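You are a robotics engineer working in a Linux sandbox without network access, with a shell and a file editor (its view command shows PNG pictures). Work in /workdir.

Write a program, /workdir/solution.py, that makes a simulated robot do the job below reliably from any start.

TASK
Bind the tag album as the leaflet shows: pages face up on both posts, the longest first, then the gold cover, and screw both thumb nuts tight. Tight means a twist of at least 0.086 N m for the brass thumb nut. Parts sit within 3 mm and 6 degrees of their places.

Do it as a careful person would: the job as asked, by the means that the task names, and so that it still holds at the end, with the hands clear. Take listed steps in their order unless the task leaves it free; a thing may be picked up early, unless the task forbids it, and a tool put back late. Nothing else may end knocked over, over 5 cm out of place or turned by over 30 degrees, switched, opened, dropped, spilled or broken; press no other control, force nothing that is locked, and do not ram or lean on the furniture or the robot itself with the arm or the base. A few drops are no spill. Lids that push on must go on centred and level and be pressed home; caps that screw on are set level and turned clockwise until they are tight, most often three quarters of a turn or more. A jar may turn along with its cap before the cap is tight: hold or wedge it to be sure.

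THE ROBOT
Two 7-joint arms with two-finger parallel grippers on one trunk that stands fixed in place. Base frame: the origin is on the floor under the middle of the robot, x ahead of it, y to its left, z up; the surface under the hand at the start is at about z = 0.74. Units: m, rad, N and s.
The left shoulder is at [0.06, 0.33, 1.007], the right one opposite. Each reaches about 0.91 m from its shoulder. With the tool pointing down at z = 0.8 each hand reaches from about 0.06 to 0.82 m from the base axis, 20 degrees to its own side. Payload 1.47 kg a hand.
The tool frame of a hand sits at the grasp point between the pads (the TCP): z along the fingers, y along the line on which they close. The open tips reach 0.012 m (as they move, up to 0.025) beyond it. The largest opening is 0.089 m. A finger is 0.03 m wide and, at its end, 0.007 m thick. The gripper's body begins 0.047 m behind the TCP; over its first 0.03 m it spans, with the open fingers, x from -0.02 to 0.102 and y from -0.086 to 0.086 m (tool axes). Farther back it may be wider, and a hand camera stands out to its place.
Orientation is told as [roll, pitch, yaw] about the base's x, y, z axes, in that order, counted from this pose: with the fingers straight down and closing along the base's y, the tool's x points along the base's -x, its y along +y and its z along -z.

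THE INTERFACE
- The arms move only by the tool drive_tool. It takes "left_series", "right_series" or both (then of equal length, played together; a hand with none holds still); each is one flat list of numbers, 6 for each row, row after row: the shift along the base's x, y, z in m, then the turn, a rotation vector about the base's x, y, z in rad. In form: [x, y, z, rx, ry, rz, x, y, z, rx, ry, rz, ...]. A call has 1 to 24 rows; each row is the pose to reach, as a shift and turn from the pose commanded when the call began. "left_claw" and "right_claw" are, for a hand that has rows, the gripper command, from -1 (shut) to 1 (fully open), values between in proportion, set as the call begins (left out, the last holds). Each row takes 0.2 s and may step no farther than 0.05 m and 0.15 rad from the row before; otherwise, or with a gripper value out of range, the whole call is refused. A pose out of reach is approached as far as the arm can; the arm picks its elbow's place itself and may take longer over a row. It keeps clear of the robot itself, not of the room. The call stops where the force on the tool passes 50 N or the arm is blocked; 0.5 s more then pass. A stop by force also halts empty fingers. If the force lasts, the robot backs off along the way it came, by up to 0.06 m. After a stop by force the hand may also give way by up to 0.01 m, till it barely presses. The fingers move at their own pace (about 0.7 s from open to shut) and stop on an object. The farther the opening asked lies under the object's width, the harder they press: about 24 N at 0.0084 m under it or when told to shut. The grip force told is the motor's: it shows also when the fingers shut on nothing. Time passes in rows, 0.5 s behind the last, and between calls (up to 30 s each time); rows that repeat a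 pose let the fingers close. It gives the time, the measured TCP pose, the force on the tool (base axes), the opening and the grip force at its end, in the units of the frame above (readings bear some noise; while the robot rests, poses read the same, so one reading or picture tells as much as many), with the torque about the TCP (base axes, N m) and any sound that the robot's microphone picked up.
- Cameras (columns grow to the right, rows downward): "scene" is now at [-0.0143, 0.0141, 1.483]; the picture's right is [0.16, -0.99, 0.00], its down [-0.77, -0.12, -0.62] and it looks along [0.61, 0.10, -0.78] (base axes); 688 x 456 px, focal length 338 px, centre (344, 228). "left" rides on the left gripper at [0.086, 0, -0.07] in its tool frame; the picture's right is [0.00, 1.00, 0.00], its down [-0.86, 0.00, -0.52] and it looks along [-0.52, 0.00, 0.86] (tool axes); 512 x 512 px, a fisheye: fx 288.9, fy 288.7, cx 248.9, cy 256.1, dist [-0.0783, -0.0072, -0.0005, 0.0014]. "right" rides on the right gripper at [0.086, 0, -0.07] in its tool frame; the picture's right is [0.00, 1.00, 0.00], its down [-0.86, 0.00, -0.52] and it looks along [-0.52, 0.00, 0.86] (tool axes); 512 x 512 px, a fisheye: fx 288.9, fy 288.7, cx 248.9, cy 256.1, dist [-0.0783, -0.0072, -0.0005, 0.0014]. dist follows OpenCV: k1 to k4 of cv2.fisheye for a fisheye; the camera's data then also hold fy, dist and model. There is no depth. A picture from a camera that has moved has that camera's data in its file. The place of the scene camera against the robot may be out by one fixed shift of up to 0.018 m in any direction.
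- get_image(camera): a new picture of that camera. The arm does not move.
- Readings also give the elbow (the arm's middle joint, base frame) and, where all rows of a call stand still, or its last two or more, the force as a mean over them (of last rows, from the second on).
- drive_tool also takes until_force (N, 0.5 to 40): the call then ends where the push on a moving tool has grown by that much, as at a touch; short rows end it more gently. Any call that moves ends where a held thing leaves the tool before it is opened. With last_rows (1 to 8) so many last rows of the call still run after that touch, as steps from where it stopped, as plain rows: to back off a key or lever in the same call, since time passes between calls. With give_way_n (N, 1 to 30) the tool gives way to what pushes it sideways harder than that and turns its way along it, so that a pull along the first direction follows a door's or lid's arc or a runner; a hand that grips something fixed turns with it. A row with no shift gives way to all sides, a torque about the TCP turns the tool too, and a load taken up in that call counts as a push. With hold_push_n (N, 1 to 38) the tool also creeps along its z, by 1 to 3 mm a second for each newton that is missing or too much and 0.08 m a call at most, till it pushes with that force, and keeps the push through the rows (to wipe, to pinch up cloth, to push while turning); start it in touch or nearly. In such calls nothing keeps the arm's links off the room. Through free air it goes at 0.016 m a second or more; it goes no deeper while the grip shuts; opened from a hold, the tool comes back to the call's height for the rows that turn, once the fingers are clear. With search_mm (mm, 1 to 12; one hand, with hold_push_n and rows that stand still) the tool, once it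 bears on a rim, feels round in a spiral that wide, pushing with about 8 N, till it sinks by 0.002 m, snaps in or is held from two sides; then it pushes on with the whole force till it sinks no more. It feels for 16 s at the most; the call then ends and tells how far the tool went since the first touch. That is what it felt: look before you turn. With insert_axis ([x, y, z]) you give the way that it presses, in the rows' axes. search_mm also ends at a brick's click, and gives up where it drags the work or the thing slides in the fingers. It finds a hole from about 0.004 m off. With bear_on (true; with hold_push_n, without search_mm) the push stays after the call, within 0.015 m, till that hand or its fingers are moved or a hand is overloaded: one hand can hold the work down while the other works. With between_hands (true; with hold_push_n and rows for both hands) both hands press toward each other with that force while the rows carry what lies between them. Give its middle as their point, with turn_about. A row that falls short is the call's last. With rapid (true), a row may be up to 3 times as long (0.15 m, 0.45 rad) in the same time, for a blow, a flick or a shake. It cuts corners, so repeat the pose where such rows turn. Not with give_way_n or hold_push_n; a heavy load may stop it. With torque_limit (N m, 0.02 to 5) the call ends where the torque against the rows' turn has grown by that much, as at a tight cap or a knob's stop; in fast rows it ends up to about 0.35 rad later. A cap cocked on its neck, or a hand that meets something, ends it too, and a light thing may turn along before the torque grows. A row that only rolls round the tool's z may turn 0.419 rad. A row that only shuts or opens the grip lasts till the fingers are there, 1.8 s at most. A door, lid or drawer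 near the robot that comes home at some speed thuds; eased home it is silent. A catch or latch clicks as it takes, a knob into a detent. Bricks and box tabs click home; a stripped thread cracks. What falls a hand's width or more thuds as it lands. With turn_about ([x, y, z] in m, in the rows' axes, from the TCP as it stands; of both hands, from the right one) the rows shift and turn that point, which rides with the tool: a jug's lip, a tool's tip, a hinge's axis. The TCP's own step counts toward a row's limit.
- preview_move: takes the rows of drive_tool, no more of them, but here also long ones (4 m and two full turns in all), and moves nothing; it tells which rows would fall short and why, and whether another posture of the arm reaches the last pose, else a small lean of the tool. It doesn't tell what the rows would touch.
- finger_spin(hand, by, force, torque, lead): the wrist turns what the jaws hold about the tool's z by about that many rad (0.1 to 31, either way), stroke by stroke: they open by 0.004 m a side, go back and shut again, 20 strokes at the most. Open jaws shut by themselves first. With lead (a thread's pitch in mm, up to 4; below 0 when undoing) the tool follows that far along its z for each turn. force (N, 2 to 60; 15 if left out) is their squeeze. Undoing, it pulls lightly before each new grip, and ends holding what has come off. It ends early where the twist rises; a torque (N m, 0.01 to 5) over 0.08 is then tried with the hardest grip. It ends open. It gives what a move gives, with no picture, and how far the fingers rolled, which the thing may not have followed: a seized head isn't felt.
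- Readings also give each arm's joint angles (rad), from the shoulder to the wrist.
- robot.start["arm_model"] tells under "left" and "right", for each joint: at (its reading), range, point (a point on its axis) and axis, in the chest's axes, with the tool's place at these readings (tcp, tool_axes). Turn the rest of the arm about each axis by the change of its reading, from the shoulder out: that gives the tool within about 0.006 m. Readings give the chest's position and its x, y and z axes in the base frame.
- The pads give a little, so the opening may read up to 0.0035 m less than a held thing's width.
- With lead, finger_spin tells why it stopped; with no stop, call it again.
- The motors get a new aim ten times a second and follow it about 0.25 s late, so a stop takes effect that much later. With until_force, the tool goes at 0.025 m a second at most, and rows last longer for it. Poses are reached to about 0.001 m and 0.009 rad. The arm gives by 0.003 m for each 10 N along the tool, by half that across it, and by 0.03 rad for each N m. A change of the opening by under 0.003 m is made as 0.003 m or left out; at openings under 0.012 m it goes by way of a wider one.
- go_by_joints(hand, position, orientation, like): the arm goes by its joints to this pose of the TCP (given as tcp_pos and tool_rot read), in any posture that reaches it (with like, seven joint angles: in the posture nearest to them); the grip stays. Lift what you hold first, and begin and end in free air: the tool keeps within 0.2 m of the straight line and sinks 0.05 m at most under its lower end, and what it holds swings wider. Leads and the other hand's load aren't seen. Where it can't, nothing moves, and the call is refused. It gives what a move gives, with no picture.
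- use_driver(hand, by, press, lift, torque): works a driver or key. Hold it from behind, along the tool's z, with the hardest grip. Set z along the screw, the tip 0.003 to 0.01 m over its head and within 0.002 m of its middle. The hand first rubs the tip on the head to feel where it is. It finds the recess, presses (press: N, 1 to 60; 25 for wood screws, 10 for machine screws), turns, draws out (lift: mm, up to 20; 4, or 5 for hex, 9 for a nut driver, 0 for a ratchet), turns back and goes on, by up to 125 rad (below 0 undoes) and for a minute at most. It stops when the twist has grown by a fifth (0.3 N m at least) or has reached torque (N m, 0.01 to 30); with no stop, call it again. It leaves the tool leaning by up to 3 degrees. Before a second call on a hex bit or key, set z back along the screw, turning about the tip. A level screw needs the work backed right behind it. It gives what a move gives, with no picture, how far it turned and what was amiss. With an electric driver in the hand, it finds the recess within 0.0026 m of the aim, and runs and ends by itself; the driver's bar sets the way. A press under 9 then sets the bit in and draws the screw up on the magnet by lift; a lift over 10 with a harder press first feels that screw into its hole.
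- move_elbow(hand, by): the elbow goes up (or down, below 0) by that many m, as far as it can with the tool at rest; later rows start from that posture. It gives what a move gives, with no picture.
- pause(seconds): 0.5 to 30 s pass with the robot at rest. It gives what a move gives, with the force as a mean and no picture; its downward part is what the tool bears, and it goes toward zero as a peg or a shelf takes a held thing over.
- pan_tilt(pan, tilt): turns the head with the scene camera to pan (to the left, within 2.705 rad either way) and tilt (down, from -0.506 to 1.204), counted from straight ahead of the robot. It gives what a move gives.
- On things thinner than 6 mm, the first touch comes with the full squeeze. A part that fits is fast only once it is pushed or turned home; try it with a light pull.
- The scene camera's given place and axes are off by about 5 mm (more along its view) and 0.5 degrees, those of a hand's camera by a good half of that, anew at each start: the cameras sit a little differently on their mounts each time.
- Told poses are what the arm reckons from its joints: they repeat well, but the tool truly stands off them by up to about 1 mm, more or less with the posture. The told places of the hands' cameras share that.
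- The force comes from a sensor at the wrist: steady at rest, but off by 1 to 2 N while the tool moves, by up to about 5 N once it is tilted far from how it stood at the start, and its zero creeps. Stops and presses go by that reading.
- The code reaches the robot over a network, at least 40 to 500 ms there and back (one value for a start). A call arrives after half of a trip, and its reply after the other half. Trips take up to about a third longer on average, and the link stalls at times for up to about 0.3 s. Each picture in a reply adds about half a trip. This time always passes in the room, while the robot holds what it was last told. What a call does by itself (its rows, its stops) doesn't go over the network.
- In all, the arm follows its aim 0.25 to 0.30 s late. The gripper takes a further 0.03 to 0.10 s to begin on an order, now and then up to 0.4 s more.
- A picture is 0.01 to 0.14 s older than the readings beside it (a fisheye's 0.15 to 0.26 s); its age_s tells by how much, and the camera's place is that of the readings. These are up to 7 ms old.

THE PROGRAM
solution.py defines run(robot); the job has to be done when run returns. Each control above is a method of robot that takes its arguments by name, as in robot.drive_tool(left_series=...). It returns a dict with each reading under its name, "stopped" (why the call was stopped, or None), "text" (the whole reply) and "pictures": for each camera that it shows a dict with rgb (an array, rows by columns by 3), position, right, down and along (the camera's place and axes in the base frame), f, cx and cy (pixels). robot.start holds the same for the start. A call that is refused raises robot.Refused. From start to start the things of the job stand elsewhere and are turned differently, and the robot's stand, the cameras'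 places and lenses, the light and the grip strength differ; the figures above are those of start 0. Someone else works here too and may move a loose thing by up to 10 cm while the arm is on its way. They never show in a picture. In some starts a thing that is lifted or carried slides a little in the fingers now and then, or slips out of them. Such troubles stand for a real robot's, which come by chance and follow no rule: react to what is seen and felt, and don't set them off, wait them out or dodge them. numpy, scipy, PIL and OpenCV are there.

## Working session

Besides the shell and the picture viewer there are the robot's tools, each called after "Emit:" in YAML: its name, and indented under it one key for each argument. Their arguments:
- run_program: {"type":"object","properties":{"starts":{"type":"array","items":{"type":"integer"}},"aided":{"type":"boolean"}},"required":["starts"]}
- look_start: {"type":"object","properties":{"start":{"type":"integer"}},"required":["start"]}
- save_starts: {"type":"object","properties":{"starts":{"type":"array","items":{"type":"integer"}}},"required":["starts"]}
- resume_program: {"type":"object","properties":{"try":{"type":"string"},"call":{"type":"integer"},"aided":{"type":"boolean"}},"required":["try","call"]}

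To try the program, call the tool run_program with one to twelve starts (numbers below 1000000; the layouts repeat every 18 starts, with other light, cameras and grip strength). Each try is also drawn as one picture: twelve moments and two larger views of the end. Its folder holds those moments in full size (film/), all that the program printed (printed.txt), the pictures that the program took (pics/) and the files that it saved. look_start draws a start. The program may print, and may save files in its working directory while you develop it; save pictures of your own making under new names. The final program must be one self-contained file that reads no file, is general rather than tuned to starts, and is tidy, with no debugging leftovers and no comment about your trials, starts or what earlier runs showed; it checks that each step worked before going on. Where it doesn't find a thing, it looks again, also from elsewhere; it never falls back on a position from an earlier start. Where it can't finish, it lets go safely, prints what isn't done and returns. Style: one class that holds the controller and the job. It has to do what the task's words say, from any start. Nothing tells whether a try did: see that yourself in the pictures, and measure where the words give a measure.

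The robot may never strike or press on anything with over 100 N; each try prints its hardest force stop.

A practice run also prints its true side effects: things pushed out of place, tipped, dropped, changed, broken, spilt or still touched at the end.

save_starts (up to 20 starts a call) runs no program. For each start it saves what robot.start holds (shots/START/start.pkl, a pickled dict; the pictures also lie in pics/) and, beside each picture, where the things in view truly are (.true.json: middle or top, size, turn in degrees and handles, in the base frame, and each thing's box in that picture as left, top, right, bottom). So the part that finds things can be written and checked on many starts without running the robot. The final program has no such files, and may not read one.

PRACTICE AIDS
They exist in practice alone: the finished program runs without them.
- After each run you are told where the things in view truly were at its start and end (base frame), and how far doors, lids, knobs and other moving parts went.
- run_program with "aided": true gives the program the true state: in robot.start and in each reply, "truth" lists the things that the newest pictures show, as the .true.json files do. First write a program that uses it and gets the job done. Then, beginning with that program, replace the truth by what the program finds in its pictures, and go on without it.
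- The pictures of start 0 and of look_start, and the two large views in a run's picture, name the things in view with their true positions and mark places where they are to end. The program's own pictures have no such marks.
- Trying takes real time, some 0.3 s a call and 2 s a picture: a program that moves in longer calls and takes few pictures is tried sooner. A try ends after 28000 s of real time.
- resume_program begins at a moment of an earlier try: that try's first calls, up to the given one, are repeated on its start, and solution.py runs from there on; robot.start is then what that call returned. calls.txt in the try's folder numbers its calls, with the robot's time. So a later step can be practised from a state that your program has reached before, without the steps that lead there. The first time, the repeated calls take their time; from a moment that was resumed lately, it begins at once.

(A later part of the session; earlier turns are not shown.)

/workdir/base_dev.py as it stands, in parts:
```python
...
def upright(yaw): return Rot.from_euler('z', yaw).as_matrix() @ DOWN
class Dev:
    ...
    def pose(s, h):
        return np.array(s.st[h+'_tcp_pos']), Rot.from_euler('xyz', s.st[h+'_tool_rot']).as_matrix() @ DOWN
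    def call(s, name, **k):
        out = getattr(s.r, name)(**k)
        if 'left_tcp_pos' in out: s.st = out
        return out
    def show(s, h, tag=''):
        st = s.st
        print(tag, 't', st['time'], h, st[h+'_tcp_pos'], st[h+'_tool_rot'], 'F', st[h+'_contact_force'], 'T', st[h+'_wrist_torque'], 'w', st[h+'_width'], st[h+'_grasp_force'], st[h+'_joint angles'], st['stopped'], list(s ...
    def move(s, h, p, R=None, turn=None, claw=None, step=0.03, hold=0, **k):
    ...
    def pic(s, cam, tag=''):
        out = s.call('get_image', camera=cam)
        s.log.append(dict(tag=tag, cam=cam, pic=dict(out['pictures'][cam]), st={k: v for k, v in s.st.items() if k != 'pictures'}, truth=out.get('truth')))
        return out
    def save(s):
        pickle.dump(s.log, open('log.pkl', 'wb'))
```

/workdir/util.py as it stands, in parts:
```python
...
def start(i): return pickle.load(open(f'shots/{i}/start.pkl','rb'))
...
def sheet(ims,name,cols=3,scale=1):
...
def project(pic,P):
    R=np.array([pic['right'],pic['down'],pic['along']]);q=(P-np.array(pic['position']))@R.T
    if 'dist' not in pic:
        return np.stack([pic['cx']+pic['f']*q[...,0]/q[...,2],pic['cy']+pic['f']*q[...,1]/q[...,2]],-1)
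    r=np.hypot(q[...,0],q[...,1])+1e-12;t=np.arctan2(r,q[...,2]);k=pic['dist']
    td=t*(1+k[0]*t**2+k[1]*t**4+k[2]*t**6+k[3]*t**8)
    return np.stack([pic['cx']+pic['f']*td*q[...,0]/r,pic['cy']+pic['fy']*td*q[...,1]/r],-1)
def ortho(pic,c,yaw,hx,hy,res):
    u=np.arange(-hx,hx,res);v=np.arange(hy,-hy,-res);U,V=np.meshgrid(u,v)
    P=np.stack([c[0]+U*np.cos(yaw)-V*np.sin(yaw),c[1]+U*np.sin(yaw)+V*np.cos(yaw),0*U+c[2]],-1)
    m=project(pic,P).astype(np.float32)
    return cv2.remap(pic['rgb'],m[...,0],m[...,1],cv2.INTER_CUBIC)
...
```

View /workdir/my/a.png

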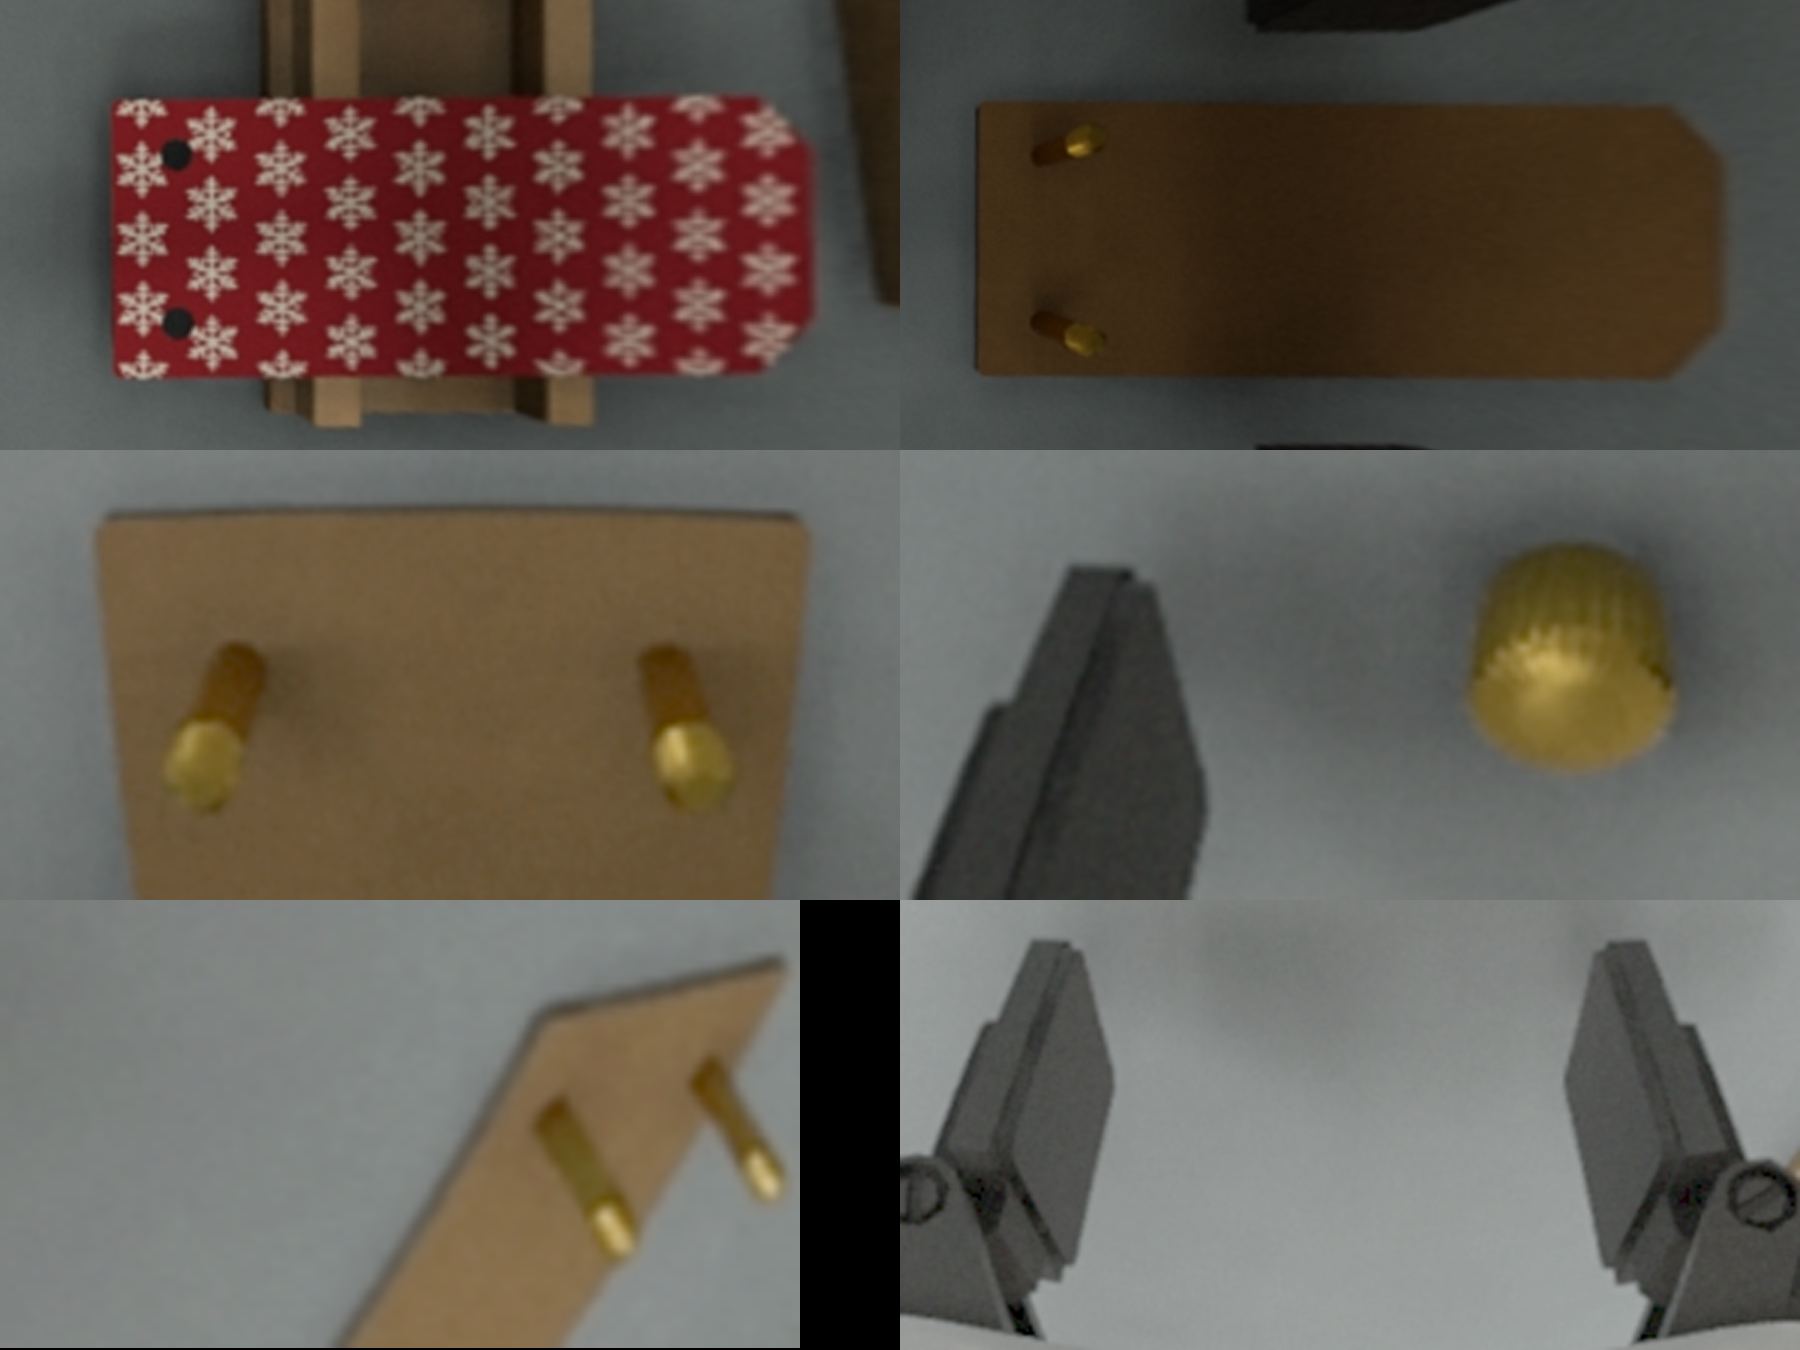

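```bash
cd /workdir; cat base_dev.py > solution.py; cat >> solution.py <<'E'
def run(robot):
    d = Dev(robot)
    T = {t['name'].split()[0]: t for t in robot.start['truth']}
    rng = np.random.default_rng(0)
    d.move('right', [0.45, -0.3, 0.95], upright(-1.57))
    d.move('left', [0.5, 0.30, 0.95], turn=2.356); d.move('left', [0.5, 0.30, 0.95], turn=2.356); d.show('left')
    for h, sy in (('left', .33), ('right', -.33)):
        for ang in (0, -np.sign(sy)*0.6):
            p0, R0 = d.pose(h)
            rows = [np.r_[np.array([0.06 + r*np.cos(ang), sy + r*np.sin(ang), 0.78]) - p0, 0, 0, 0] for r in np.arange(0.68, 0.75, 0.005)]
            o = robot.preview_move(**{h+'_series': list(np.ravel(rows))}); print(h, ang, o)
    for h, name, park in (('left', 'pink', [0.4, 0.42, 0.95]), ('right', 'gold', [0.45, -0.2, 0.92])):
        c = np.array(T[name]['centre'])
        for yaw, z in [(-90, .08), (-90, .08), (-90, .08), (-90, .05), (-90, .15), (-50, .08), (-130, .08), (-180, .08), (-230, .08), (-270, .08), (-270, .15), (-180, 0.12), (-90, .1), (-90, .1), (-90, .1)]:
            R = upright(np.radians(yaw))
            if z == .1: R = Rot.from_rotvec(np.r_[rng.uniform(-.3, .3, 2), 0]).as_matrix() @ R
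            d.move(h, c + [0, 0, z] - 0.04*R[:, 0] + rng.uniform(-.01, .01, 3), R, hold=1); d.pic(h, 'cal')
        d.move(h, park, upright(-1.57))
    h = 'right'
    red = np.array(T['red']['centre']); yaw = np.radians(T['red']['yaw'])
    d.move(h, red + [0, 0, 0.06], upright(yaw), claw=0.5)
    g = np.r_[red[:2], 0.756 - 0.005 + 0.0215]
    d.move(h, g, upright(yaw), step=0.005, until_force=4); d.show(h, 'down'); d.pic(h, 'pre')
    d.move(h, g, upright(yaw), claw=0.2, hold=4); d.show(h, 'grip'); d.pic(h, 'grip')
    d.move(h, g + [0, 0, 0.03], upright(yaw), step=0.01); d.show(h, 'lift'); o = d.pic(h, 'lift'); print([t for t in o['truth'] if 'red' in t['name']])
    back = np.array(T['album']['centre']); byaw = np.radians(T['album']['yaw'])
    bx = np.array([np.cos(byaw), np.sin(byaw), 0])
    q = back - bx*0.0055; q[2] = g[2] + 0.03
    d.move(h, q + 0.03*bx, upright(byaw)); d.pic(h, 'near')
    q[2] = g[2] + 0.010
    d.move(h, q + 0.025*bx, upright(byaw)); d.pic(h, 'near')
    d.move(h, q, upright(byaw), step=0.01); d.show(h, 'over'); d.pic(h, 'over')
    q[2] = 0.7625
    d.move(h, q, upright(byaw), step=0.002, until_force=4); d.show(h, 'set'); o = d.pic(h, 'set'); print([t for t in o['truth'] if 'red' in t['name'] or 'back' in t['name']])
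    d.move(h, d.pose(h)[0], claw=0.5, hold=3); d.show(h, 'open')
    d.move(h, q + [0, 0, 0.05]); o = d.pic(h, 'after'); print([t for t in o['truth'] if 'red' in t['name'] or 'back' in t['name']])
    d.save()
E
```

```text
(no output)
```

Emit:
run_program:
  starts: [1]
  aided: true

```text
start 1: the program ran to its end; ended at 107 s after 87 calls; force stops 0; side effects: none; picture: runs/003_start1/film.png
truly, at the start (base frame, m): album back middle [0.57, 0.098, 0.751], turned -95.0 degrees; red album page middle [0.507, -0.119, 0.757], turned -90.0 degrees; green album page middle [0.66, 0.279, 0.757], turned -90.0 degrees; white album page middle [0.488, 0.28, 0.757], turned -90.0 degrees; blue album page middle [0.679, -0.118, 0.757], turned -90.0 degrees; pink album page middle [0.574, 0.279, 0.757], turned -90.0 degrees; gold album cover middle [0.593, -0.119, 0.757], turned -90.0 degrees; brass thumb nut middle [0.479, 0.038, 0.747], turned -18.0 degrees; brass thumb nut middle [0.616, -0.195, 0.747], turned 153.0 degrees; page rest middle [0.574, 0.279, 0.748], turned -90.0 degrees; white joy topper middle [0.505, -0.29, 0.765], turned -90.0 degrees; silver jewel middle [0.58, -0.33, 0.765], turned -90.0 degrees; page rest middle [0.593, -0.119, 0.748], turned -90.0 degrees; rainbow trimmings board middle [0.59, -0.29, 0.751], turned -90.0 degrees; thick rainbow tag middle [0.655, -0.257, 0.763], turned -90.0 degrees; berry sprig middle [0.635, -0.329, 0.765], turned -90.0 degrees
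truly, at the end (base frame, m): album back middle [0.571, 0.098, 0.751], turned -95.0 degrees; red album page middle [0.571, 0.104, 0.744], turned -95.0 degrees; green album page middle [0.66, 0.279, 0.757], turned -90.0 degrees; white album page middle [0.488, 0.28, 0.757], turned -90.0 degrees; blue album page middle [0.679, -0.118, 0.757], turned -90.0 degrees; pink album page middle [0.574, 0.279, 0.757], turned -90.0 degrees; gold album cover middle [0.593, -0.119, 0.757], turned -90.0 degrees; brass thumb nut middle [0.479, 0.038, 0.747], turned -18.0 degrees; brass thumb nut middle [0.616, -0.195, 0.747], turned 153.0 degrees; page rest middle [0.574, 0.279, 0.748], turned -90.0 degrees; page rest middle [0.593, -0.119, 0.748], turned -90.0 degrees; album leaflet middle [0.849, 0.031, 0.873], turned -92.0 degrees; thick rainbow tag middle [0.655, -0.257, 0.763], turned -90.0 degrees; rainbow trimmings board middle [0.59, -0.29, 0.751], turned -90.0 degrees; white joy topper middle [0.505, -0.29, 0.765], turned -90.0 degrees
ze': [0.012, 0.012, 0.006], 'yaw': -90.0, 'tilt': 0, 'foot_top_z': [0.762, 0.769]}, {'name': 'rainbow trimmings board', 'centre': [0.59, -0.29, 0.751], 'size': [0.13, 0.26, 0.022], 'yaw': -90.0, 'tilt': 0, 'foot_top_z': [0.74, 0.762]}, {'name': 'berry sprig', 'centre': [0.635, -0.329, 0.765], 'size': [0.035, 0.015, 0.005], 'yaw': -90.0, 'tilt': 0, 'foot_top_z': [0.762, 0.767]}, {'name': 'thick rainbow tag', 'centre': [0.655, -0.257, 0.763], 'size': [0.058, 0.106, 0.002], 'yaw': -90.0, 'tilt': 0, 'foot_top_z': [0.762, 0.764]}, {'name': 'fir sprig', 'centre': [0.69, -0.328, 0.765], 'size': [0.034, 0.016, 0.005], 'yaw': -90.0, 'tilt': 0, 'foot_top_z': [0.762, 0.767]}], 'pictures': {}}
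down t 90.9 right [0.5068, -0.1194, 0.7727] [0.002, 0.002, -1.573] F [0.0, -0.1, -0.1] T [0.01, 0.0, -0.01] w 0.0668 0.1 [0.974, 0.454, -0.538, 2.138, 0.386, 0.641, -1.401] None []
grip t 93.0 right [0.5067, -0.1194, 0.7729] [0.002, 0.002, -1.567] F [-0.1, -0.4, -0.1] T [0.05, -0.01, -0.01] w 0.056 18.2 [0.974, 0.454, -0.538, 2.138, 0.384, 0.641, -1.405] None []
lift t 94.6 right [0.5066, -0.119, 0.8027] [-0.002, -0.005, -1.567] F [-0.2, 0.3, -0.2] T [-0.05, -0.02, 0.0] w 0.056 18.2 [1.0, 0.387, -0.572, 2.129, 0.312, 0.71, -1.353] None []
[{'name': 'red album page', 'centre': [0.507, -0.119, 0.787], 'size': [0.141, 0.056, 0.002], 'yaw': -90.0, 'tilt': 1, 'foot_top_z': [0.785, 0.789]}]
over t 100.0 right [0.5704, 0.103, 0.7823] [0.0, -0.001, -1.661] F [-0.1, 0.1, -0.6] T [-0.03, -0.02, -0.01] w 0.056 18.0 [0.984, 0.96, -0.449, 1.216, 0.421, 1.058, -0.983] None []
set t 103.0 right [0.5709, 0.1035, 0.7634] [0.0, 0.0, -1.653] F [-0.1, 0.0, 0.6] T [0.01, -0.04, -0.01] w 0.056 18.2 [0.977, 0.99, -0.435, 1.216, 0.424, 1.023, -0.991] None []
[{'name': 'album back', 'centre': [0.571, 0.098, 0.751], 'size': [0.152, 0.056, 0.023], 'yaw': -95.0, 'tilt': 0, 'foot_top_z': [0.74, 0.763]}, {'name': 'red album page', 'centre': [0.571, 0.104, 0.748], 'size': [0.141, 0.056, 0.002], 'yaw': -94.0, 'tilt': 0, 'foot_top_z': [0.746, 0.749]}]
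open t 105.0 right [0.5709, 0.1035, 0.7634] [0.0, 0.0, -1.653] F [-0.4, 0.0, 0.1] T [-0.01, -0.06, -0.01] w 0.0668 0.1 [0.977, 0.99, -0.435, 1.216, 0.424, 1.023, -0.991] None []
[{'name': 'album back', 'centre': [0.571, 0.098, 0.751], 'size': [0.152, 0.056, 0.023], 'yaw': -95.0, 'tilt': 0, 'foot_top_z': [0.74, 0.763]}, {'name': 'red album page', 'centre': [0.571, 0.104, 0.744], 'size': [0.141, 0.056, 0.002], 'yaw': -95.0, 'tilt': 0, 'foot_top_z': [0.742, 0.745]}]
```

```bash
cd /workdir; cut -c1-900 runs/003_start1/printed.txt | head -6; python3 -c "
from util import *
L=pickle.load(open('runs/003_start1/log.pkl','rb'))
sheet([l['pic']['rgb'] for l in [L[0]]+L[-7:]],'a',4)
"
```

```text
 t 11.3 left [0.5009, 0.2999, 0.9499] [-0.002, 0.002, -1.574] F [-0.1, 0.0, -0.2] T [0.01, -0.03, 0.0] w 0.0888 0.0 [-2.0, 0.141, 2.105, 2.169, -0.14, 1.051, 1.747] None []
left 0 {'stopped': None, 'text': 'left hand would fall short: row 11, 12, 13, 14 (row 11: joint 1 at its end (1 is at the shoulder); short by 0.005 m and 0.0 rad; no clear posture reaches the last pose from here; it does with the tool turned by [0.367, -0.367, 0.0] rad about the base axes)', 'left hand would fall short': 'row 11, 12, 13, 14 (row 11: joint 1 at its end (1 is at the shoulder); short by 0.005 m and 0.0 rad; no clear posture reaches the last pose from here; it does with the tool turned by [0.367, -0.367, 0.0] rad about the base axes)', 'truth': [{'name': 'album back', 'centre': [0.57, 0.098, 0.751], 'size': [0.152, 0.056, 0.023], 'yaw': -95.0, 'tilt': 0, 'foot_top_z': [0.74, 0.763]}, {'name': 'red album page', 'centre': [0.507, -0.119, 0.757], 'size': [0.141, 0.056, 0.002], 'yaw': -90.0, 'tilt': 0, 'foot_top_z': [0.756, 0.758]}, {'name': 'green album page', 'centre': [0.66, 
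left -0.6 {'stopped': None, 'text': 'left hand would fall short: row 11, 12, 13, 14 (row 11: the arm is stretched; short by 0.005 m and 0.0 rad; no clear posture reaches the last pose from here; it does with the tool turned by [0.0, -0.524, 0.0] rad about the base axes)', 'left hand would fall short': 'row 11, 12, 13, 14 (row 11: the arm is stretched; short by 0.005 m and 0.0 rad; no clear posture reaches the last pose from here; it does with the tool turned by [0.0, -0.524, 0.0] rad about the base axes)', 'truth': [{'name': 'album back', 'centre': [0.57, 0.098, 0.751], 'size': [0.152, 0.056, 0.023], 'yaw': -95.0, 'tilt': 0, 'foot_top_z': [0.74, 0.763]}, {'name': 'red album page', 'centre': [0.507, -0.119, 0.757], 'size': [0.141, 0.056, 0.002], 'yaw': -90.0, 'tilt': 0, 'foot_top_z': [0.756, 0.758]}, {'name': 'green album page', 'centre': [0.66, 0.279, 0.757], 'size': [0.13, 0.056, 0.002]
right 0 {'stopped': None, 'text': 'right hand would fall short: row 11, 12, 13, 14 (row 11: the arm is stretched; short by 0.006 m and 0.0 rad; no clear posture reaches the last pose from here; it does with the tool turned by [0.367, -0.367, 0.0] rad about the base axes)', 'right hand would fall short': 'row 11, 12, 13, 14 (row 11: the arm is stretched; short by 0.006 m and 0.0 rad; no clear posture reaches the last pose from here; it does with the tool turned by [0.367, -0.367, 0.0] rad about the base axes)', 'truth': [{'name': 'album back', 'centre': [0.57, 0.098, 0.751], 'size': [0.152, 0.056, 0.023], 'yaw': -95.0, 'tilt': 0, 'foot_top_z': [0.74, 0.763]}, {'name': 'red album page', 'centre': [0.507, -0.119, 0.757], 'size': [0.141, 0.056, 0.002], 'yaw': -90.0, 'tilt': 0, 'foot_top_z': [0.756, 0.758]}, {'name': 'green album page', 'centre': [0.66, 0.279, 0.757], 'size': [0.13, 0.056, 0.
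right 0.6 {'stopped': None, 'text': 'right hand would fall short: row 11, 12, 13, 14 (row 11: the arm is stretched; short by 0.006 m and 0.0 rad; no clear posture reaches the last pose from here; it does with the tool turned by [0.367, -0.367, 0.0] rad about the base axes)', 'right hand would fall short': 'row 11, 12, 13, 14 (row 11: the arm is stretched; short by 0.006 m and 0.0 rad; no clear posture reaches the last pose from here; it does with the tool turned by [0.367, -0.367, 0.0] rad about the base axes)', 'truth': [{'name': 'album back', 'centre': [0.57, 0.098, 0.751], 'size': [0.152, 0.056, 0.023], 'yaw': -95.0, 'tilt': 0, 'foot_top_z': [0.74, 0.763]}, {'name': 'red album page', 'centre': [0.507, -0.119, 0.757], 'size': [0.141, 0.056, 0.002], 'yaw': -90.0, 'tilt': 0, 'foot_top_z': [0.756, 0.758]}, {'name': 'green album page', 'centre': [0.66, 0.279, 0.757], 'size': [0.13, 0.056, 
down t 90.9 right [0.5068, -0.1194, 0.7727] [0.002, 0.002, -1.573] F [0.0, -0.1, -0.1] T [0.01, 0.0, -0.01] w 0.0668 0.1 [0.974, 0.454, -0.538, 2.138, 0.386, 0.641, -1.401] None []
```

View /workdir/my/a.png

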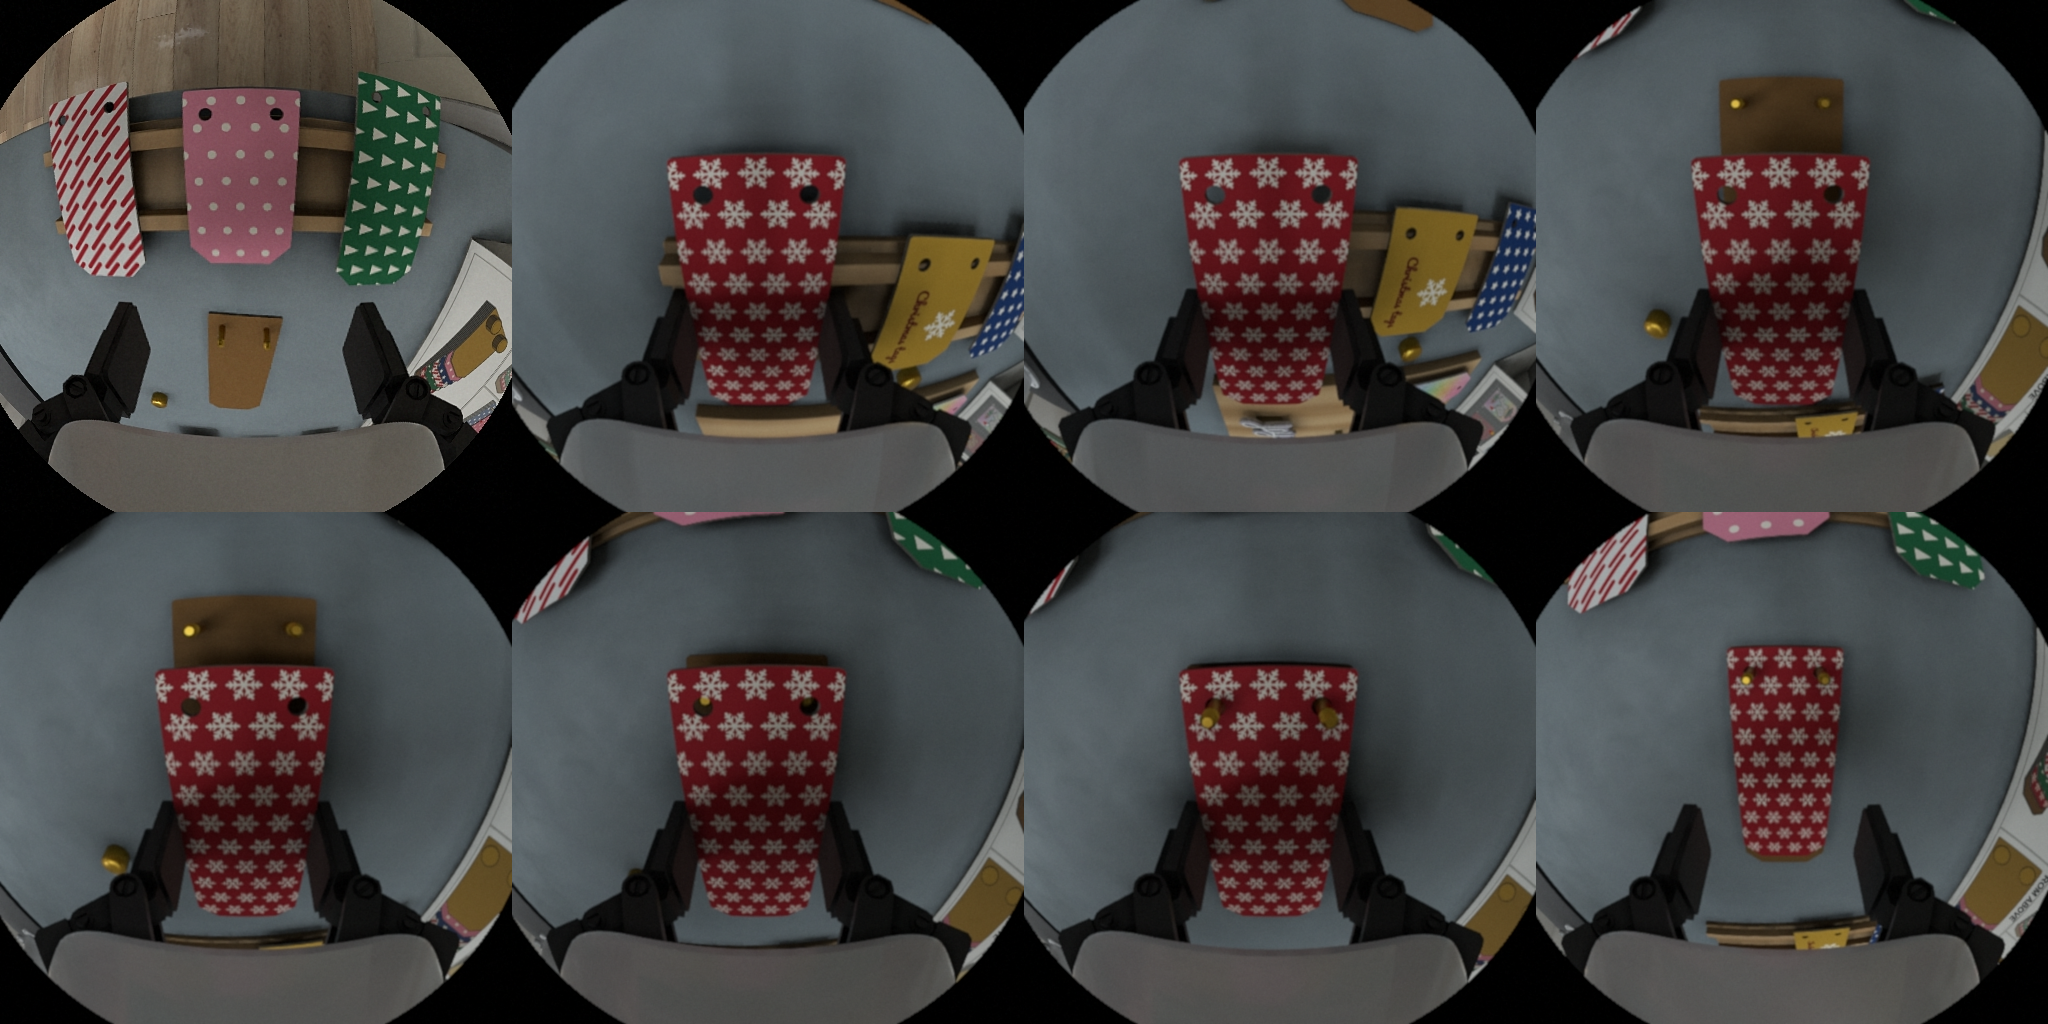

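```bash
cd /workdir; cat > ba_test.py <<'E'
from util import *
from scipy.spatial.transform import Rotation as Rot
from scipy.optimize import least_squares
np.set_printoptions(precision=2,suppress=True,linewidth=200)
L=pickle.load(open('runs/003_start1/log.pkl','rb'))
AM=start(1)['arm_model']
def fk(m,q):
    R=np.eye(3);t=np.zeros(3)
    for a,p,q0,qq in zip(m['axis'],m['point'],m['at'],q):
        r=Rot.from_rotvec(np.array(a)/np.linalg.norm(a)*(qq-q0)).as_matrix();p=np.array(p)
        t=t+R@(p-r@p);R=R@r
    return R@np.array(m['tcp'])+t+[0,0,1.007],R@np.array(m['tool_axes']).T
for h,c,Ls in (('left',[.574,.279,.758],[.119,.097,.13]),('right',[.593,-.119,.758],[.141,.086,.108])):
    V=[l for l in L if l['tag']=='cal' and l['cam']==h];res=.0005
    O=[cv2.cvtColor(ortho(v['pic'],c,0,.14,.1,res),cv2.COLOR_RGB2GRAY).astype(np.float32) for v in V]
    O=[np.clip(128+150*(np.log(o+5)-cv2.GaussianBlur(np.log(o+5),(0,0),12)),0,255).astype(np.uint8) for o in O]
    m=np.zeros_like(O[0])
    for k,l in enumerate(Ls):
        x=int((.14+(k-1)*.086)/res);y=int(.1/res);a=int(.02/res);b=int((l/2-.02)/res);m[y-b:y+b,x-a:x+a]=1
    p=cv2.goodFeaturesToTrack(O[0],70,.1,14,mask=m,blockSize=7)
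    W=lambda q:np.c_[c[0]-.14+q[:,0]*res,c[1]+.1-q[:,1]*res,np.full(len(q),c[2])]
    obs=[]
    for v,o in zip(V,O):
        r=cv2.matchTemplate(o,O[0][30:-30,30:-30],cv2.TM_CCOEFF_NORMED);sh=np.array(cv2.minMaxLoc(r)[3])-30
        q,ok,e=cv2.calcOpticalFlowPyrLK(O[0],o,p,(p+sh).astype(np.float32),winSize=(23,23),maxLevel=0,flags=cv2.OPTFLOW_USE_INITIAL_FLOW)
        obs.append((project(v['pic'],W(q[:,0])),(ok[:,0]>0)&(e[:,0]<20)))
    P0=W(p[:,0])
    Rm=np.array([[0,1,0],[-.856,0,-.517],[-.517,0,.856]]);Rm=Rot.from_matrix(Rm).as_matrix()
    def base(v,mode):
        if mode=='cam': return v['pic']['position'],np.array([v['pic'][k] for k in('right','down','along')])
        if mode=='tcp': t=np.array(v['st'][h+'_tcp_pos']);R=Rot.from_euler('xyz',v['st'][h+'_tool_rot']).as_matrix()@np.diag([-1,1,-1])
        if mode=='fk': t,R=fk(AM[h],v['st'][h+'_joint angles'])
        return t+R@[.086,0,-.07],Rm@R.T
    def cam(v,x,mode,intr=None):
        t,R=base(v,mode);t=t+R.T@x[:3]*1e-3;R=Rot.from_rotvec(x[3:6]*1e-3).as_matrix()@R
        d=dict(v['pic'],position=t,right=R[0],down=R[1],along=R[2])
        if intr is not None:
            for k,a in zip(('f','fy','cx','cy'),intr): d[k]=d[k]+a
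            d['dist']=d['dist']+[intr[4]*1e-3,0,0,0]
        return d
    for mode,intr in (('tcp',0),('fk',0),('cam',0),('cam',1)):
        def f(x):
            P=P0+np.c_[x[12:].reshape(-1,2),np.full(len(P0),x[6])]*1e-3
            return np.concatenate([(project(cam(v,x,mode,x[7:12] if intr else None),P)-o)[ok].ravel() for v,(o,ok) in zip(V,obs)])
        s=least_squares(f,np.zeros(12+2*len(P0)),loss='soft_l1',f_scale=.5,max_nfev=30);x=s.x
        print(h,mode,x[:12],'mad px',np.median(np.abs(s.fun))*1.48,len(s.fun))
    P=P0+np.c_[x[12:].reshape(-1,2),np.full(len(P0),x[6])]*1e-3
    for v,(o,ok) in zip(V,obs):
        s=least_squares(lambda y:(project(cam(v,x[:6]+y,'cam',x[7:12]),P)-o)[ok].ravel(),np.zeros(6),loss='soft_l1',f_scale=.2)
        s2=least_squares(lambda y:(project(cam(v,x[:6],'cam',x[7:12]),P-y*1e-3)-o)[ok].ravel(),np.zeros(3),loss='soft_l1',f_scale=.2)
        print(s.x,round(np.median(np.abs(s.fun))*1.48,2),ok.sum(),s2.x,round(np.median(np.abs(s2.fun))*1.48,2),(base(v,'tcp')[0]-base(v,'cam')[0])*1e3,(base(v,'fk')[0]-base(v,'cam')[0])*1e3)
E
python3 ba_test.py
```

```text
left tcp [  1.19   0.29  -1.42   4.06  -0.66  -4.6    1.35 -28.18 -14.44  57.83 -49.76  36.51] mad px 0.2251801174381285 1578
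left fk [  2.57  -0.78  -0.29   4.91   8.54 -12.22  -0.08  41.68 -25.7   74.71 -34.18 -36.17] mad px 0.3771756276980597 1578
left cam [  1.18   0.3   -1.38   3.42  -1.34  -3.31   0.2   18.85  15.84 -38.09  12.03 -30.53] mad px 0.2528332882646271 1578
left cam [ 1.29 -0.26  0.16  1.82 -3.7  -3.08 -0.08 -2.42 -2.45  0.75 -1.28 -2.27] mad px 0.2588965954071119 1578
[-0.02  0.13  0.25 -1.24  1.43  0.33] 0.04 53 [-0.29 -0.07 -0.2 ] 0.07 [-0.51 -0.39  0.24] [-0.94 -0.46  0.02]
[ 0.56  0.31 -0.22 -0.08  2.    0.7 ] 0.04 53 [ 0.14 -0.15  0.31] 0.06 [-0.67 -0.21  0.06] [-0.17 -0.21  0.99]
[ 0.11  0.24  0.25 -1.01  1.15  0.61] 0.03 53 [-0.13 -0.19 -0.14] 0.06 [-0.66 -0.15  0.07] [-1.22 -0.31  0.03]
[-0.16  0.23 -0.04 -2.96 -1.04  0.46] 0.07 52 [-0.    0.15 -0.  ] 0.13 [-0.43  0.09  0.36] [-0.74 -0.78  0.25]
[ 0.64 -0.48  0.    1.86  1.14  0.08] 0.04 53 [ 0.37 -0.01 -0.16] 0.06 [-0.43  0.25  0.23] [-0.62 -0.1   0.17]
[ 0.28  0.38 -0.22 -1.79  1.13  1.17] 0.06 53 [-0.05  0.07  0.23] 0.16 [-0.31 -0.15  0.54] [-0.51 -0.43  0.38]
[ 0.11  0.27  0.05 -0.66  1.03 -0.35] 0.05 53 [-0.12 -0.13  0.08] 0.12 [-0.81 -0.04  0.44] [-1.16 -0.18 -0.02]
[-0.13  0.24  0.02 -0.6  -0.3  -0.72] 0.06 48 [-0.11  0.04  0.07] 0.1 [-0.98  0.16  0.24] [-0.91 -0.02  0.59]
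[ 0.2   0.54 -0.08 -3.22  0.82 -0.24] 0.05 53 [ 0.07 -0.11  0.14] 0.08 [-0.52  0.33  0.4 ] [-0.89  0.76  0.43]
[ 0.42  0.46  0.11 -2.73  2.37  0.34] 0.05 53 [0.03 0.03 0.01] 0.09 [-0.53  0.6   0.  ] [-0.47  0.31  0.22]
[ 0.17  0.76  0.42 -3.28  1.14  0.31] 0.04 53 [ 0.12  0.17 -0.13] 0.07 [-0.69  0.5   0.1 ] [-0.84  0.75 -0.48]
[ 0.13  0.18 -0.12 -1.31 -0.61  1.06] 0.05 53 [ 0.17 -0.13  0.09] 0.11 [-0.7  -0.03  0.4 ] [-0.7  -0.35  0.34]
[ 0.26 -0.35  0.27  0.16  1.98  0.47] 0.04 53 [-0.25  0.12 -0.37] 0.05 [-0.75  0.21  0.22] [-1.05 -0.32  0.07]
[ 0.38 -0.2   0.08  1.24  2.29  0.15] 0.04 53 [-0.09 -0.12 -0.14] 0.09 [-0.72 -0.19  0.13] [-1.   -0.38 -0.36]
[ 1.12 -0.27 -0.17  0.3   2.79  1.16] 0.06 53 [ 0.48  0.25 -0.12] 0.09 [0.01 0.16 0.44] [-0.07  0.17  0.03]
right tcp [  1.11   0.22  -1.81   4.17  -1.69  -0.75   0.66 -26.53   3.29 -13.6   17.25   3.37] mad px 0.16779704563888287 2098
right fk [  1.02   0.12  -1.99   6.    -4.64   6.6    0.78  58.65 -13.86 112.39 -23.94 -36.68] mad px 0.5411863686266832 2098
right cam [  1.21   0.53  -1.72   4.13  -2.19   1.83   1.37  16.43 -19.64 -24.96  18.63  19.08] mad px 0.2083268028386027 2098
right cam [ 1.25  0.11 -1.2  -1.33 -4.3   1.47  1.23 -0.04 -0.34  0.64 -2.02 -5.13] mad px 0.17733783636360897 2098
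[ 0.17 -0.    0.09  0.75  1.13  0.46] 0.03 70 [-0.05 -0.16 -0.04] 0.06 [ 0.19 -1.4  -0.8 ] [ 0.22 -1.45  0.01]
[ 0.14 -0.4  -0.25  2.2   0.31 -0.  ] 0.04 70 [0.09 0.14 0.1 ] 0.05 [-0.05 -1.   -0.5 ] [ 0.02 -1.99 -0.83]
[ 0.12 -0.25  0.3   1.93  0.64  0.02] 0.03 70 [ 0.  -0.2 -0.3] 0.06 [ 0.42 -1.4  -1.  ] [-0.05 -0.72 -0.98]
[ 0.   -0.26  0.01  2.1   0.19 -0.08] 0.07 70 [-0.02 -0.01 -0.05] 0.09 [ 0.15 -1.34 -0.53] [ 0.51 -1.32 -0.22]
[ 0.01 -0.22 -0.15  1.01 -0.4  -0.82] 0.05 70 [0.18 0.06 0.05] 0.06 [-0.05 -1.3  -0.8 ] [-0.28 -1.43 -1.23]
[-0.01 -0.68 -0.17  2.65  0.28  1.4 ] 0.05 70 [-0.21  0.12 -0.01] 0.08 [ 0.1 -1.1 -0.6] [ 0.21 -1.82 -0.77]
[ 0.58 -0.33 -0.47  0.8   2.52 -0.19] 0.04 70 [0.33 0.23 0.33] 0.09 [ 0.19 -1.05 -0.07] [ 0.36 -1.05 -0.37]
[ 0.28  0.03 -0.    0.    1.6   0.79] 0.08 69 [-0.03  0.    0.01] 0.09 [-0.1  -0.97 -0.5 ] [-0.14 -1.78 -0.61]
[ 0.55 -0.12 -0.19  1.13  3.03  1.56] 0.05 70 [ 0.08 -0.    0.1 ] 0.07 [-0.11 -0.7  -0.53] [-0.27 -0.8  -0.35]
[ 0.81 -0.38 -0.13  2.43  3.42  1.52] 0.04 70 [-0.07 -0.02 -0.04] 0.11 [-0.08 -0.6  -0.7 ] [ 0.07 -0.95 -0.42]
[ 0.92 -0.4  -0.39  3.06  3.26  1.68] 0.07 70 [0.02 0.14 0.26] 0.09 [-0.07 -0.54 -0.37] [-0.49 -0.9  -0.69]
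[ 0.1  -0.39  0.1   1.03  0.32  0.89] 0.07 70 [ 0.06  0.01 -0.2 ] 0.1 [-0.12 -0.82 -0.94] [-0.38 -0.83 -1.25]
[-0.36  0.25 -0.22 -0.94 -1.81 -0.35] 0.03 70 [ 0.   -0.01  0.18] 0.05 [-0.17 -1.43 -0.7 ] [-0.75 -0.85 -1.04]
[ 0.04 -0.15  0.03  1.19  1.14 -0.08] 0.04 70 [-0.16 -0.08  0.  ] 0.06 [-0.29 -1.04 -0.34] [-0.41 -1.28 -1.14]
[ 0.58  0.18  0.31 -0.44  2.85  0.88] 0.05 70 [-0.1  -0.18 -0.23] 0.09 [ 0.17 -1.47 -0.62] [ 0.22 -1.52 -0.38]
```

```bash
cd /workdir; cat >> base_dev.py <<'E'
    def truth(s, key):
        return [t for t in s.st['truth'] if key in t['name']]
    def tell(s, *keys):
        print('   ', [(t['name'].split()[0], t['centre'], t['yaw'], t['tilt']) for k in keys for t in s.truth(k)])
def frame(t):
    y = np.radians(t['yaw']); return np.array(t['centre']), y, np.array([np.cos(y), np.sin(y), 0]), np.array([-np.sin(y), np.cos(y), 0])
def tail(o): return o['text'].split('head pan')[-1].split('\n', 1)[-1]
PARK = {'left': [0.42, 0.36, 0.9], 'right': [0.42, -0.32, 0.9]}
E
cat base_dev.py > solution.py; cat >> solution.py <<'E'
def run(robot):
    d = Dev(robot)
    o = d.call('go_by_joints', hand='right', position=PARK['right'], orientation=[0, 0, -1.57], like=[0, 0, 0, 2.3, 0, 0.8, -1.57]); d.show('right'); print(tail(o))
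    o = d.call('go_by_joints', hand='left', position=PARK['left'], orientation=[0, 0, -1.57], like=[0, 0, 0, 2.3, 0, 0.8, 1.57]); d.show('left'); print(tail(o))
    for k, (name, h) in enumerate([('red', 'right'), ('green', 'left'), ('white album', 'left'), ('blue', 'right'), ('pink', 'left'), ('gold', 'right')]):
        t = d.truth(name)[0]; c, yaw, ux, uy = frame(t)
        d.move(h, c + [0, 0, 0.06], upright(yaw), claw=0.5); d.pic(h, 'hover '+name)
        g = np.r_[c[:2], 0.756 - 0.0045 + 0.0215]
        d.move(h, g, upright(yaw), step=0.005, until_force=4)
        d.move(h, g, upright(yaw), claw=0.2, hold=4); d.show(h, 'grip')
        d.move(h, g + [0, 0, 0.03], upright(yaw), step=0.01)
        b, byaw, bx, by = frame(d.truth('back')[0])
        q = b - bx*(0.152 - t['size'][0])/2; q[2] = g[2] + 0.03
        d.move(h, q + 0.025*bx, upright(byaw))
        q[2] = g[2] + 0.012
        d.move(h, q + 0.025*bx, upright(byaw)); d.pic(h, 'near '+name)
        d.move(h, q, upright(byaw), step=0.01); d.move(h, q, upright(byaw), step=0.01); d.show(h, 'over'); d.pic(h, 'over '+name)
        q[2] = 0.763 + 0.002*k
        d.move(h, q, upright(byaw), step=0.002, until_force=4); d.show(h, 'set'); d.tell(name, 'back')
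        d.move(h, d.pose(h)[0], claw=0.5, hold=3)
        d.move(h, q + [0, 0, 0.05]); d.pic(h, 'after '+name); d.tell(name, 'back')
        d.move(h, PARK[h], upright(-1.57)); d.show(h, 'park')
    h = 'left'
    n = max(d.truth('thumb'), key=lambda t: t['centre'][1]); c = np.array(n['centre'])
    d.move(h, np.r_[c[:2], 0.82], upright(-1.57), claw=-0.3); d.pic(h, 'nut')
    g = np.r_[c[:2], 0.74 + 0.0247 + 0.003]
    d.move(h, g, upright(-1.57), step=0.005, until_force=4); d.move(h, g, upright(-1.57)); d.pic(h, 'nutlow')
    d.move(h, g, upright(-1.57), claw=-0.75, hold=4); d.show(h, 'grip')
    d.move(h, g + [0, 0, 0.035], upright(-1.57)); d.pic(h, 'nutheld'); d.tell('thumb')
    b, byaw, bx, by = frame(d.truth('back')[0])
    q = b - 0.063*bx - 0.017*by; q[2] = g[2] + 0.035
    d.move(h, q + 0.02*bx, upright(byaw)); d.pic(h, 'nutnear')
    q[2] = g[2] + 0.027
    d.move(h, q, upright(byaw)); d.move(h, q, upright(byaw)); d.pic(h, 'nutover'); d.show(h, 'over'); print(q); d.tell('thumb', 'back')
    d.save()
E
```

```text
(no output)
```

Emit:
run_program:
  starts: [1]
  aided: true

```text
start 1: the program ran to its end; ended at 167 s after 111 calls; force stops 0; side effects: none; picture: runs/004_start1/film.png
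truly, at the start (base frame, m): album back middle [0.57, 0.098, 0.751], turned -95.0 degrees; red album page middle [0.507, -0.119, 0.757], turned -90.0 degrees; green album page middle [0.66, 0.279, 0.757], turned -90.0 degrees; white album page middle [0.488, 0.28, 0.757], turned -90.0 degrees; blue album page middle [0.679, -0.118, 0.757], turned -90.0 degrees; pink album page middle [0.574, 0.279, 0.757], turned -90.0 degrees; gold album cover middle [0.593, -0.119, 0.757], turned -90.0 degrees; brass thumb nut middle [0.479, 0.038, 0.747], turned -18.0 degrees; brass thumb nut middle [0.616, -0.195, 0.747], turned 153.0 degrees; page rest middle [0.574, 0.279, 0.748], turned -90.0 degrees; white joy topper middle [0.505, -0.29, 0.765], turned -90.0 degrees; silver jewel middle [0.58, -0.33, 0.765], turned -90.0 degrees; page rest middle [0.593, -0.119, 0.748], turned -90.0 degrees; rainbow trimmings board middle [0.59, -0.29, 0.751], turned -90.0 degrees; thick rainbow tag middle [0.655, -0.257, 0.763], turned -90.0 degrees; berry sprig middle [0.635, -0.329, 0.765], turned -90.0 degrees
truly, at the end (base frame, m): album back middle [0.571, 0.099, 0.751], turned -95.0 degrees; red album page middle [0.571, 0.104, 0.744], turned -95.0 degrees; green album page middle [0.572, 0.11, 0.746], turned -95.0 degrees; white album page middle [0.572, 0.115, 0.749], turned -95.0 degrees; blue album page middle [0.572, 0.121, 0.751], turned -95.0 degrees; pink album page middle [0.574, 0.126, 0.754], turned -94.0 degrees; gold album cover middle [0.574, 0.132, 0.756], turned -95.0 degrees; brass thumb nut middle [0.391, 0.014, 0.747], turned -21.0 degrees; brass thumb nut middle [0.616, -0.195, 0.747], turned 153.0 degrees; page rest middle [0.574, 0.279, 0.748], turned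 -90.0 degrees; white joy topper middle [0.505, -0.29, 0.765], turned -90.0 degrees; silver jewel middle [0.58, -0.33, 0.765], turned -90.0 degrees; rainbow trimmings board middle [0.59, -0.29, 0.751], turned -90.0 degrees; berry sprig middle [0.635, -0.329, 0.765], turned -90.0 degrees; thick rainbow tag middle [0.655, -0.257, 0.763], turned -90.0 degrees; page rest middle [0.593, -0.118, 0.748], turned -89.0 degrees
.4, 0.0, -0.1] T [0.0, 0.05, 0.01] w 0.056 17.8 [0.141, 0.447, -0.044, 2.056, 0.033, 0.637, 1.641] None []
over t 117.1 left [0.5737, 0.1267, 0.7847] [0.0, -0.007, -1.661] F [0.1, -0.1, -0.2] T [0.02, 0.03, 0.0] w 0.056 18.0 [0.36, 0.517, 0.017, 1.899, -0.002, 0.724, 1.855] None []
set t 119.5 left [0.5734, 0.1263, 0.7732] [-0.004, 0.002, -1.661] F [-0.9, 0.3, 3.2] T [0.06, 0.17, 0.02] w 0.056 18.5 [0.368, 0.543, 0.01, 1.892, -0.01, 0.71, 1.866] None []
    [('pink', [0.574, 0.126, 0.757], -95.0, 0), ('album', [0.571, 0.099, 0.751], -95.0, 0)]
    [('pink', [0.574, 0.126, 0.754], -94.0, 0), ('album', [0.571, 0.099, 0.751], -95.0, 0)]
park t 125.6 left [0.4206, 0.3595, 0.9] [-0.001, 0.002, -1.565] F [0.3, -0.3, -0.2] T [0.04, 0.04, 0.0] w 0.0668 0.0 [0.115, -0.278, -0.19, 2.527, -0.07, 0.89, 1.552] None []
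grip t 132.9 right [0.5924, -0.1181, 0.7733] [0.007, 0.002, -1.548] F [0.0, 0.0, 0.2] T [0.0, 0.0, -0.01] w 0.056 18.7 [0.304, 0.595, 0.086, 1.808, -0.073, 0.735, -1.166] None []
over t 140.4 right [0.5743, 0.1319, 0.7858] [0.0, 0.002, -1.661] F [0.0, -0.1, 0.0] T [0.01, -0.01, -0.01] w 0.056 18.5 [0.682, 1.004, 0.089, 1.047, -0.082, 1.094, -0.712] None []
set t 143.1 right [0.5739, 0.132, 0.7758] [0.0, 0.002, -1.663] F [-0.7, 0.0, 0.5] T [-0.04, -0.07, -0.02] w 0.056 18.6 [0.682, 1.016, 0.089, 1.051, -0.086, 1.075, -0.71] stopped in row 7 (right hand): the force on the tool changed by as much as was asked; the commanded pose now lies on the row's line, as far along as the tool got []
    [('gold', [0.574, 0.132, 0.761], -95.0, 0), ('album', [0.571, 0.099, 0.751], -95.0, 0)]
    [('gold', [0.574, 0.132, 0.756], -95.0, 0), ('album', [0.571, 0.099, 0.751], -95.0, 0)]
park t 150.6 right [0.4206, -0.3202, 0.9005] [-0.003, -0.004, -1.567] F [-0.1, 0.1, -0.2] T [-0.01, -0.02, 0.0] w 0.0668 0.0 [0.157, -0.278, -0.126, 2.529, -0.049, 0.892, -1.508] None []
grip t 161.5 left [0.4793, 0.0376, 0.7679] [0.007, 0.009, -1.567] F [0.3, -0.1, 0.0] T [0.01, 0.06, 0.01] w 0.0108 0.1 [0.489, 0.449, 0.124, 2.077, -0.112, 0.621, 2.267] None []
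    [('brass', [0.391, 0.014, 0.747], -21.0, 0), ('brass', [0.616, -0.195, 0.747], 153.0, 0)]
over t 166.9 left [0.5601, 0.1641, 0.7944] [0.0, 0.0, -1.656] F [0.4, -0.2, 0.1] T [0.03, 0.07, 0.01] w 0.0108 0.1 [0.246, 0.431, 0.077, 2.005, -0.049, 0.709, 1.84] None []
[0.5595555  0.16324191 0.7947    ]
    [('brass', [0.391, 0.014, 0.747], -21.0, 0), ('brass', [0.616, -0.195, 0.747], 153.0, 0), ('album', [0.571, 0.099, 0.751], -95.0, 0)]
```

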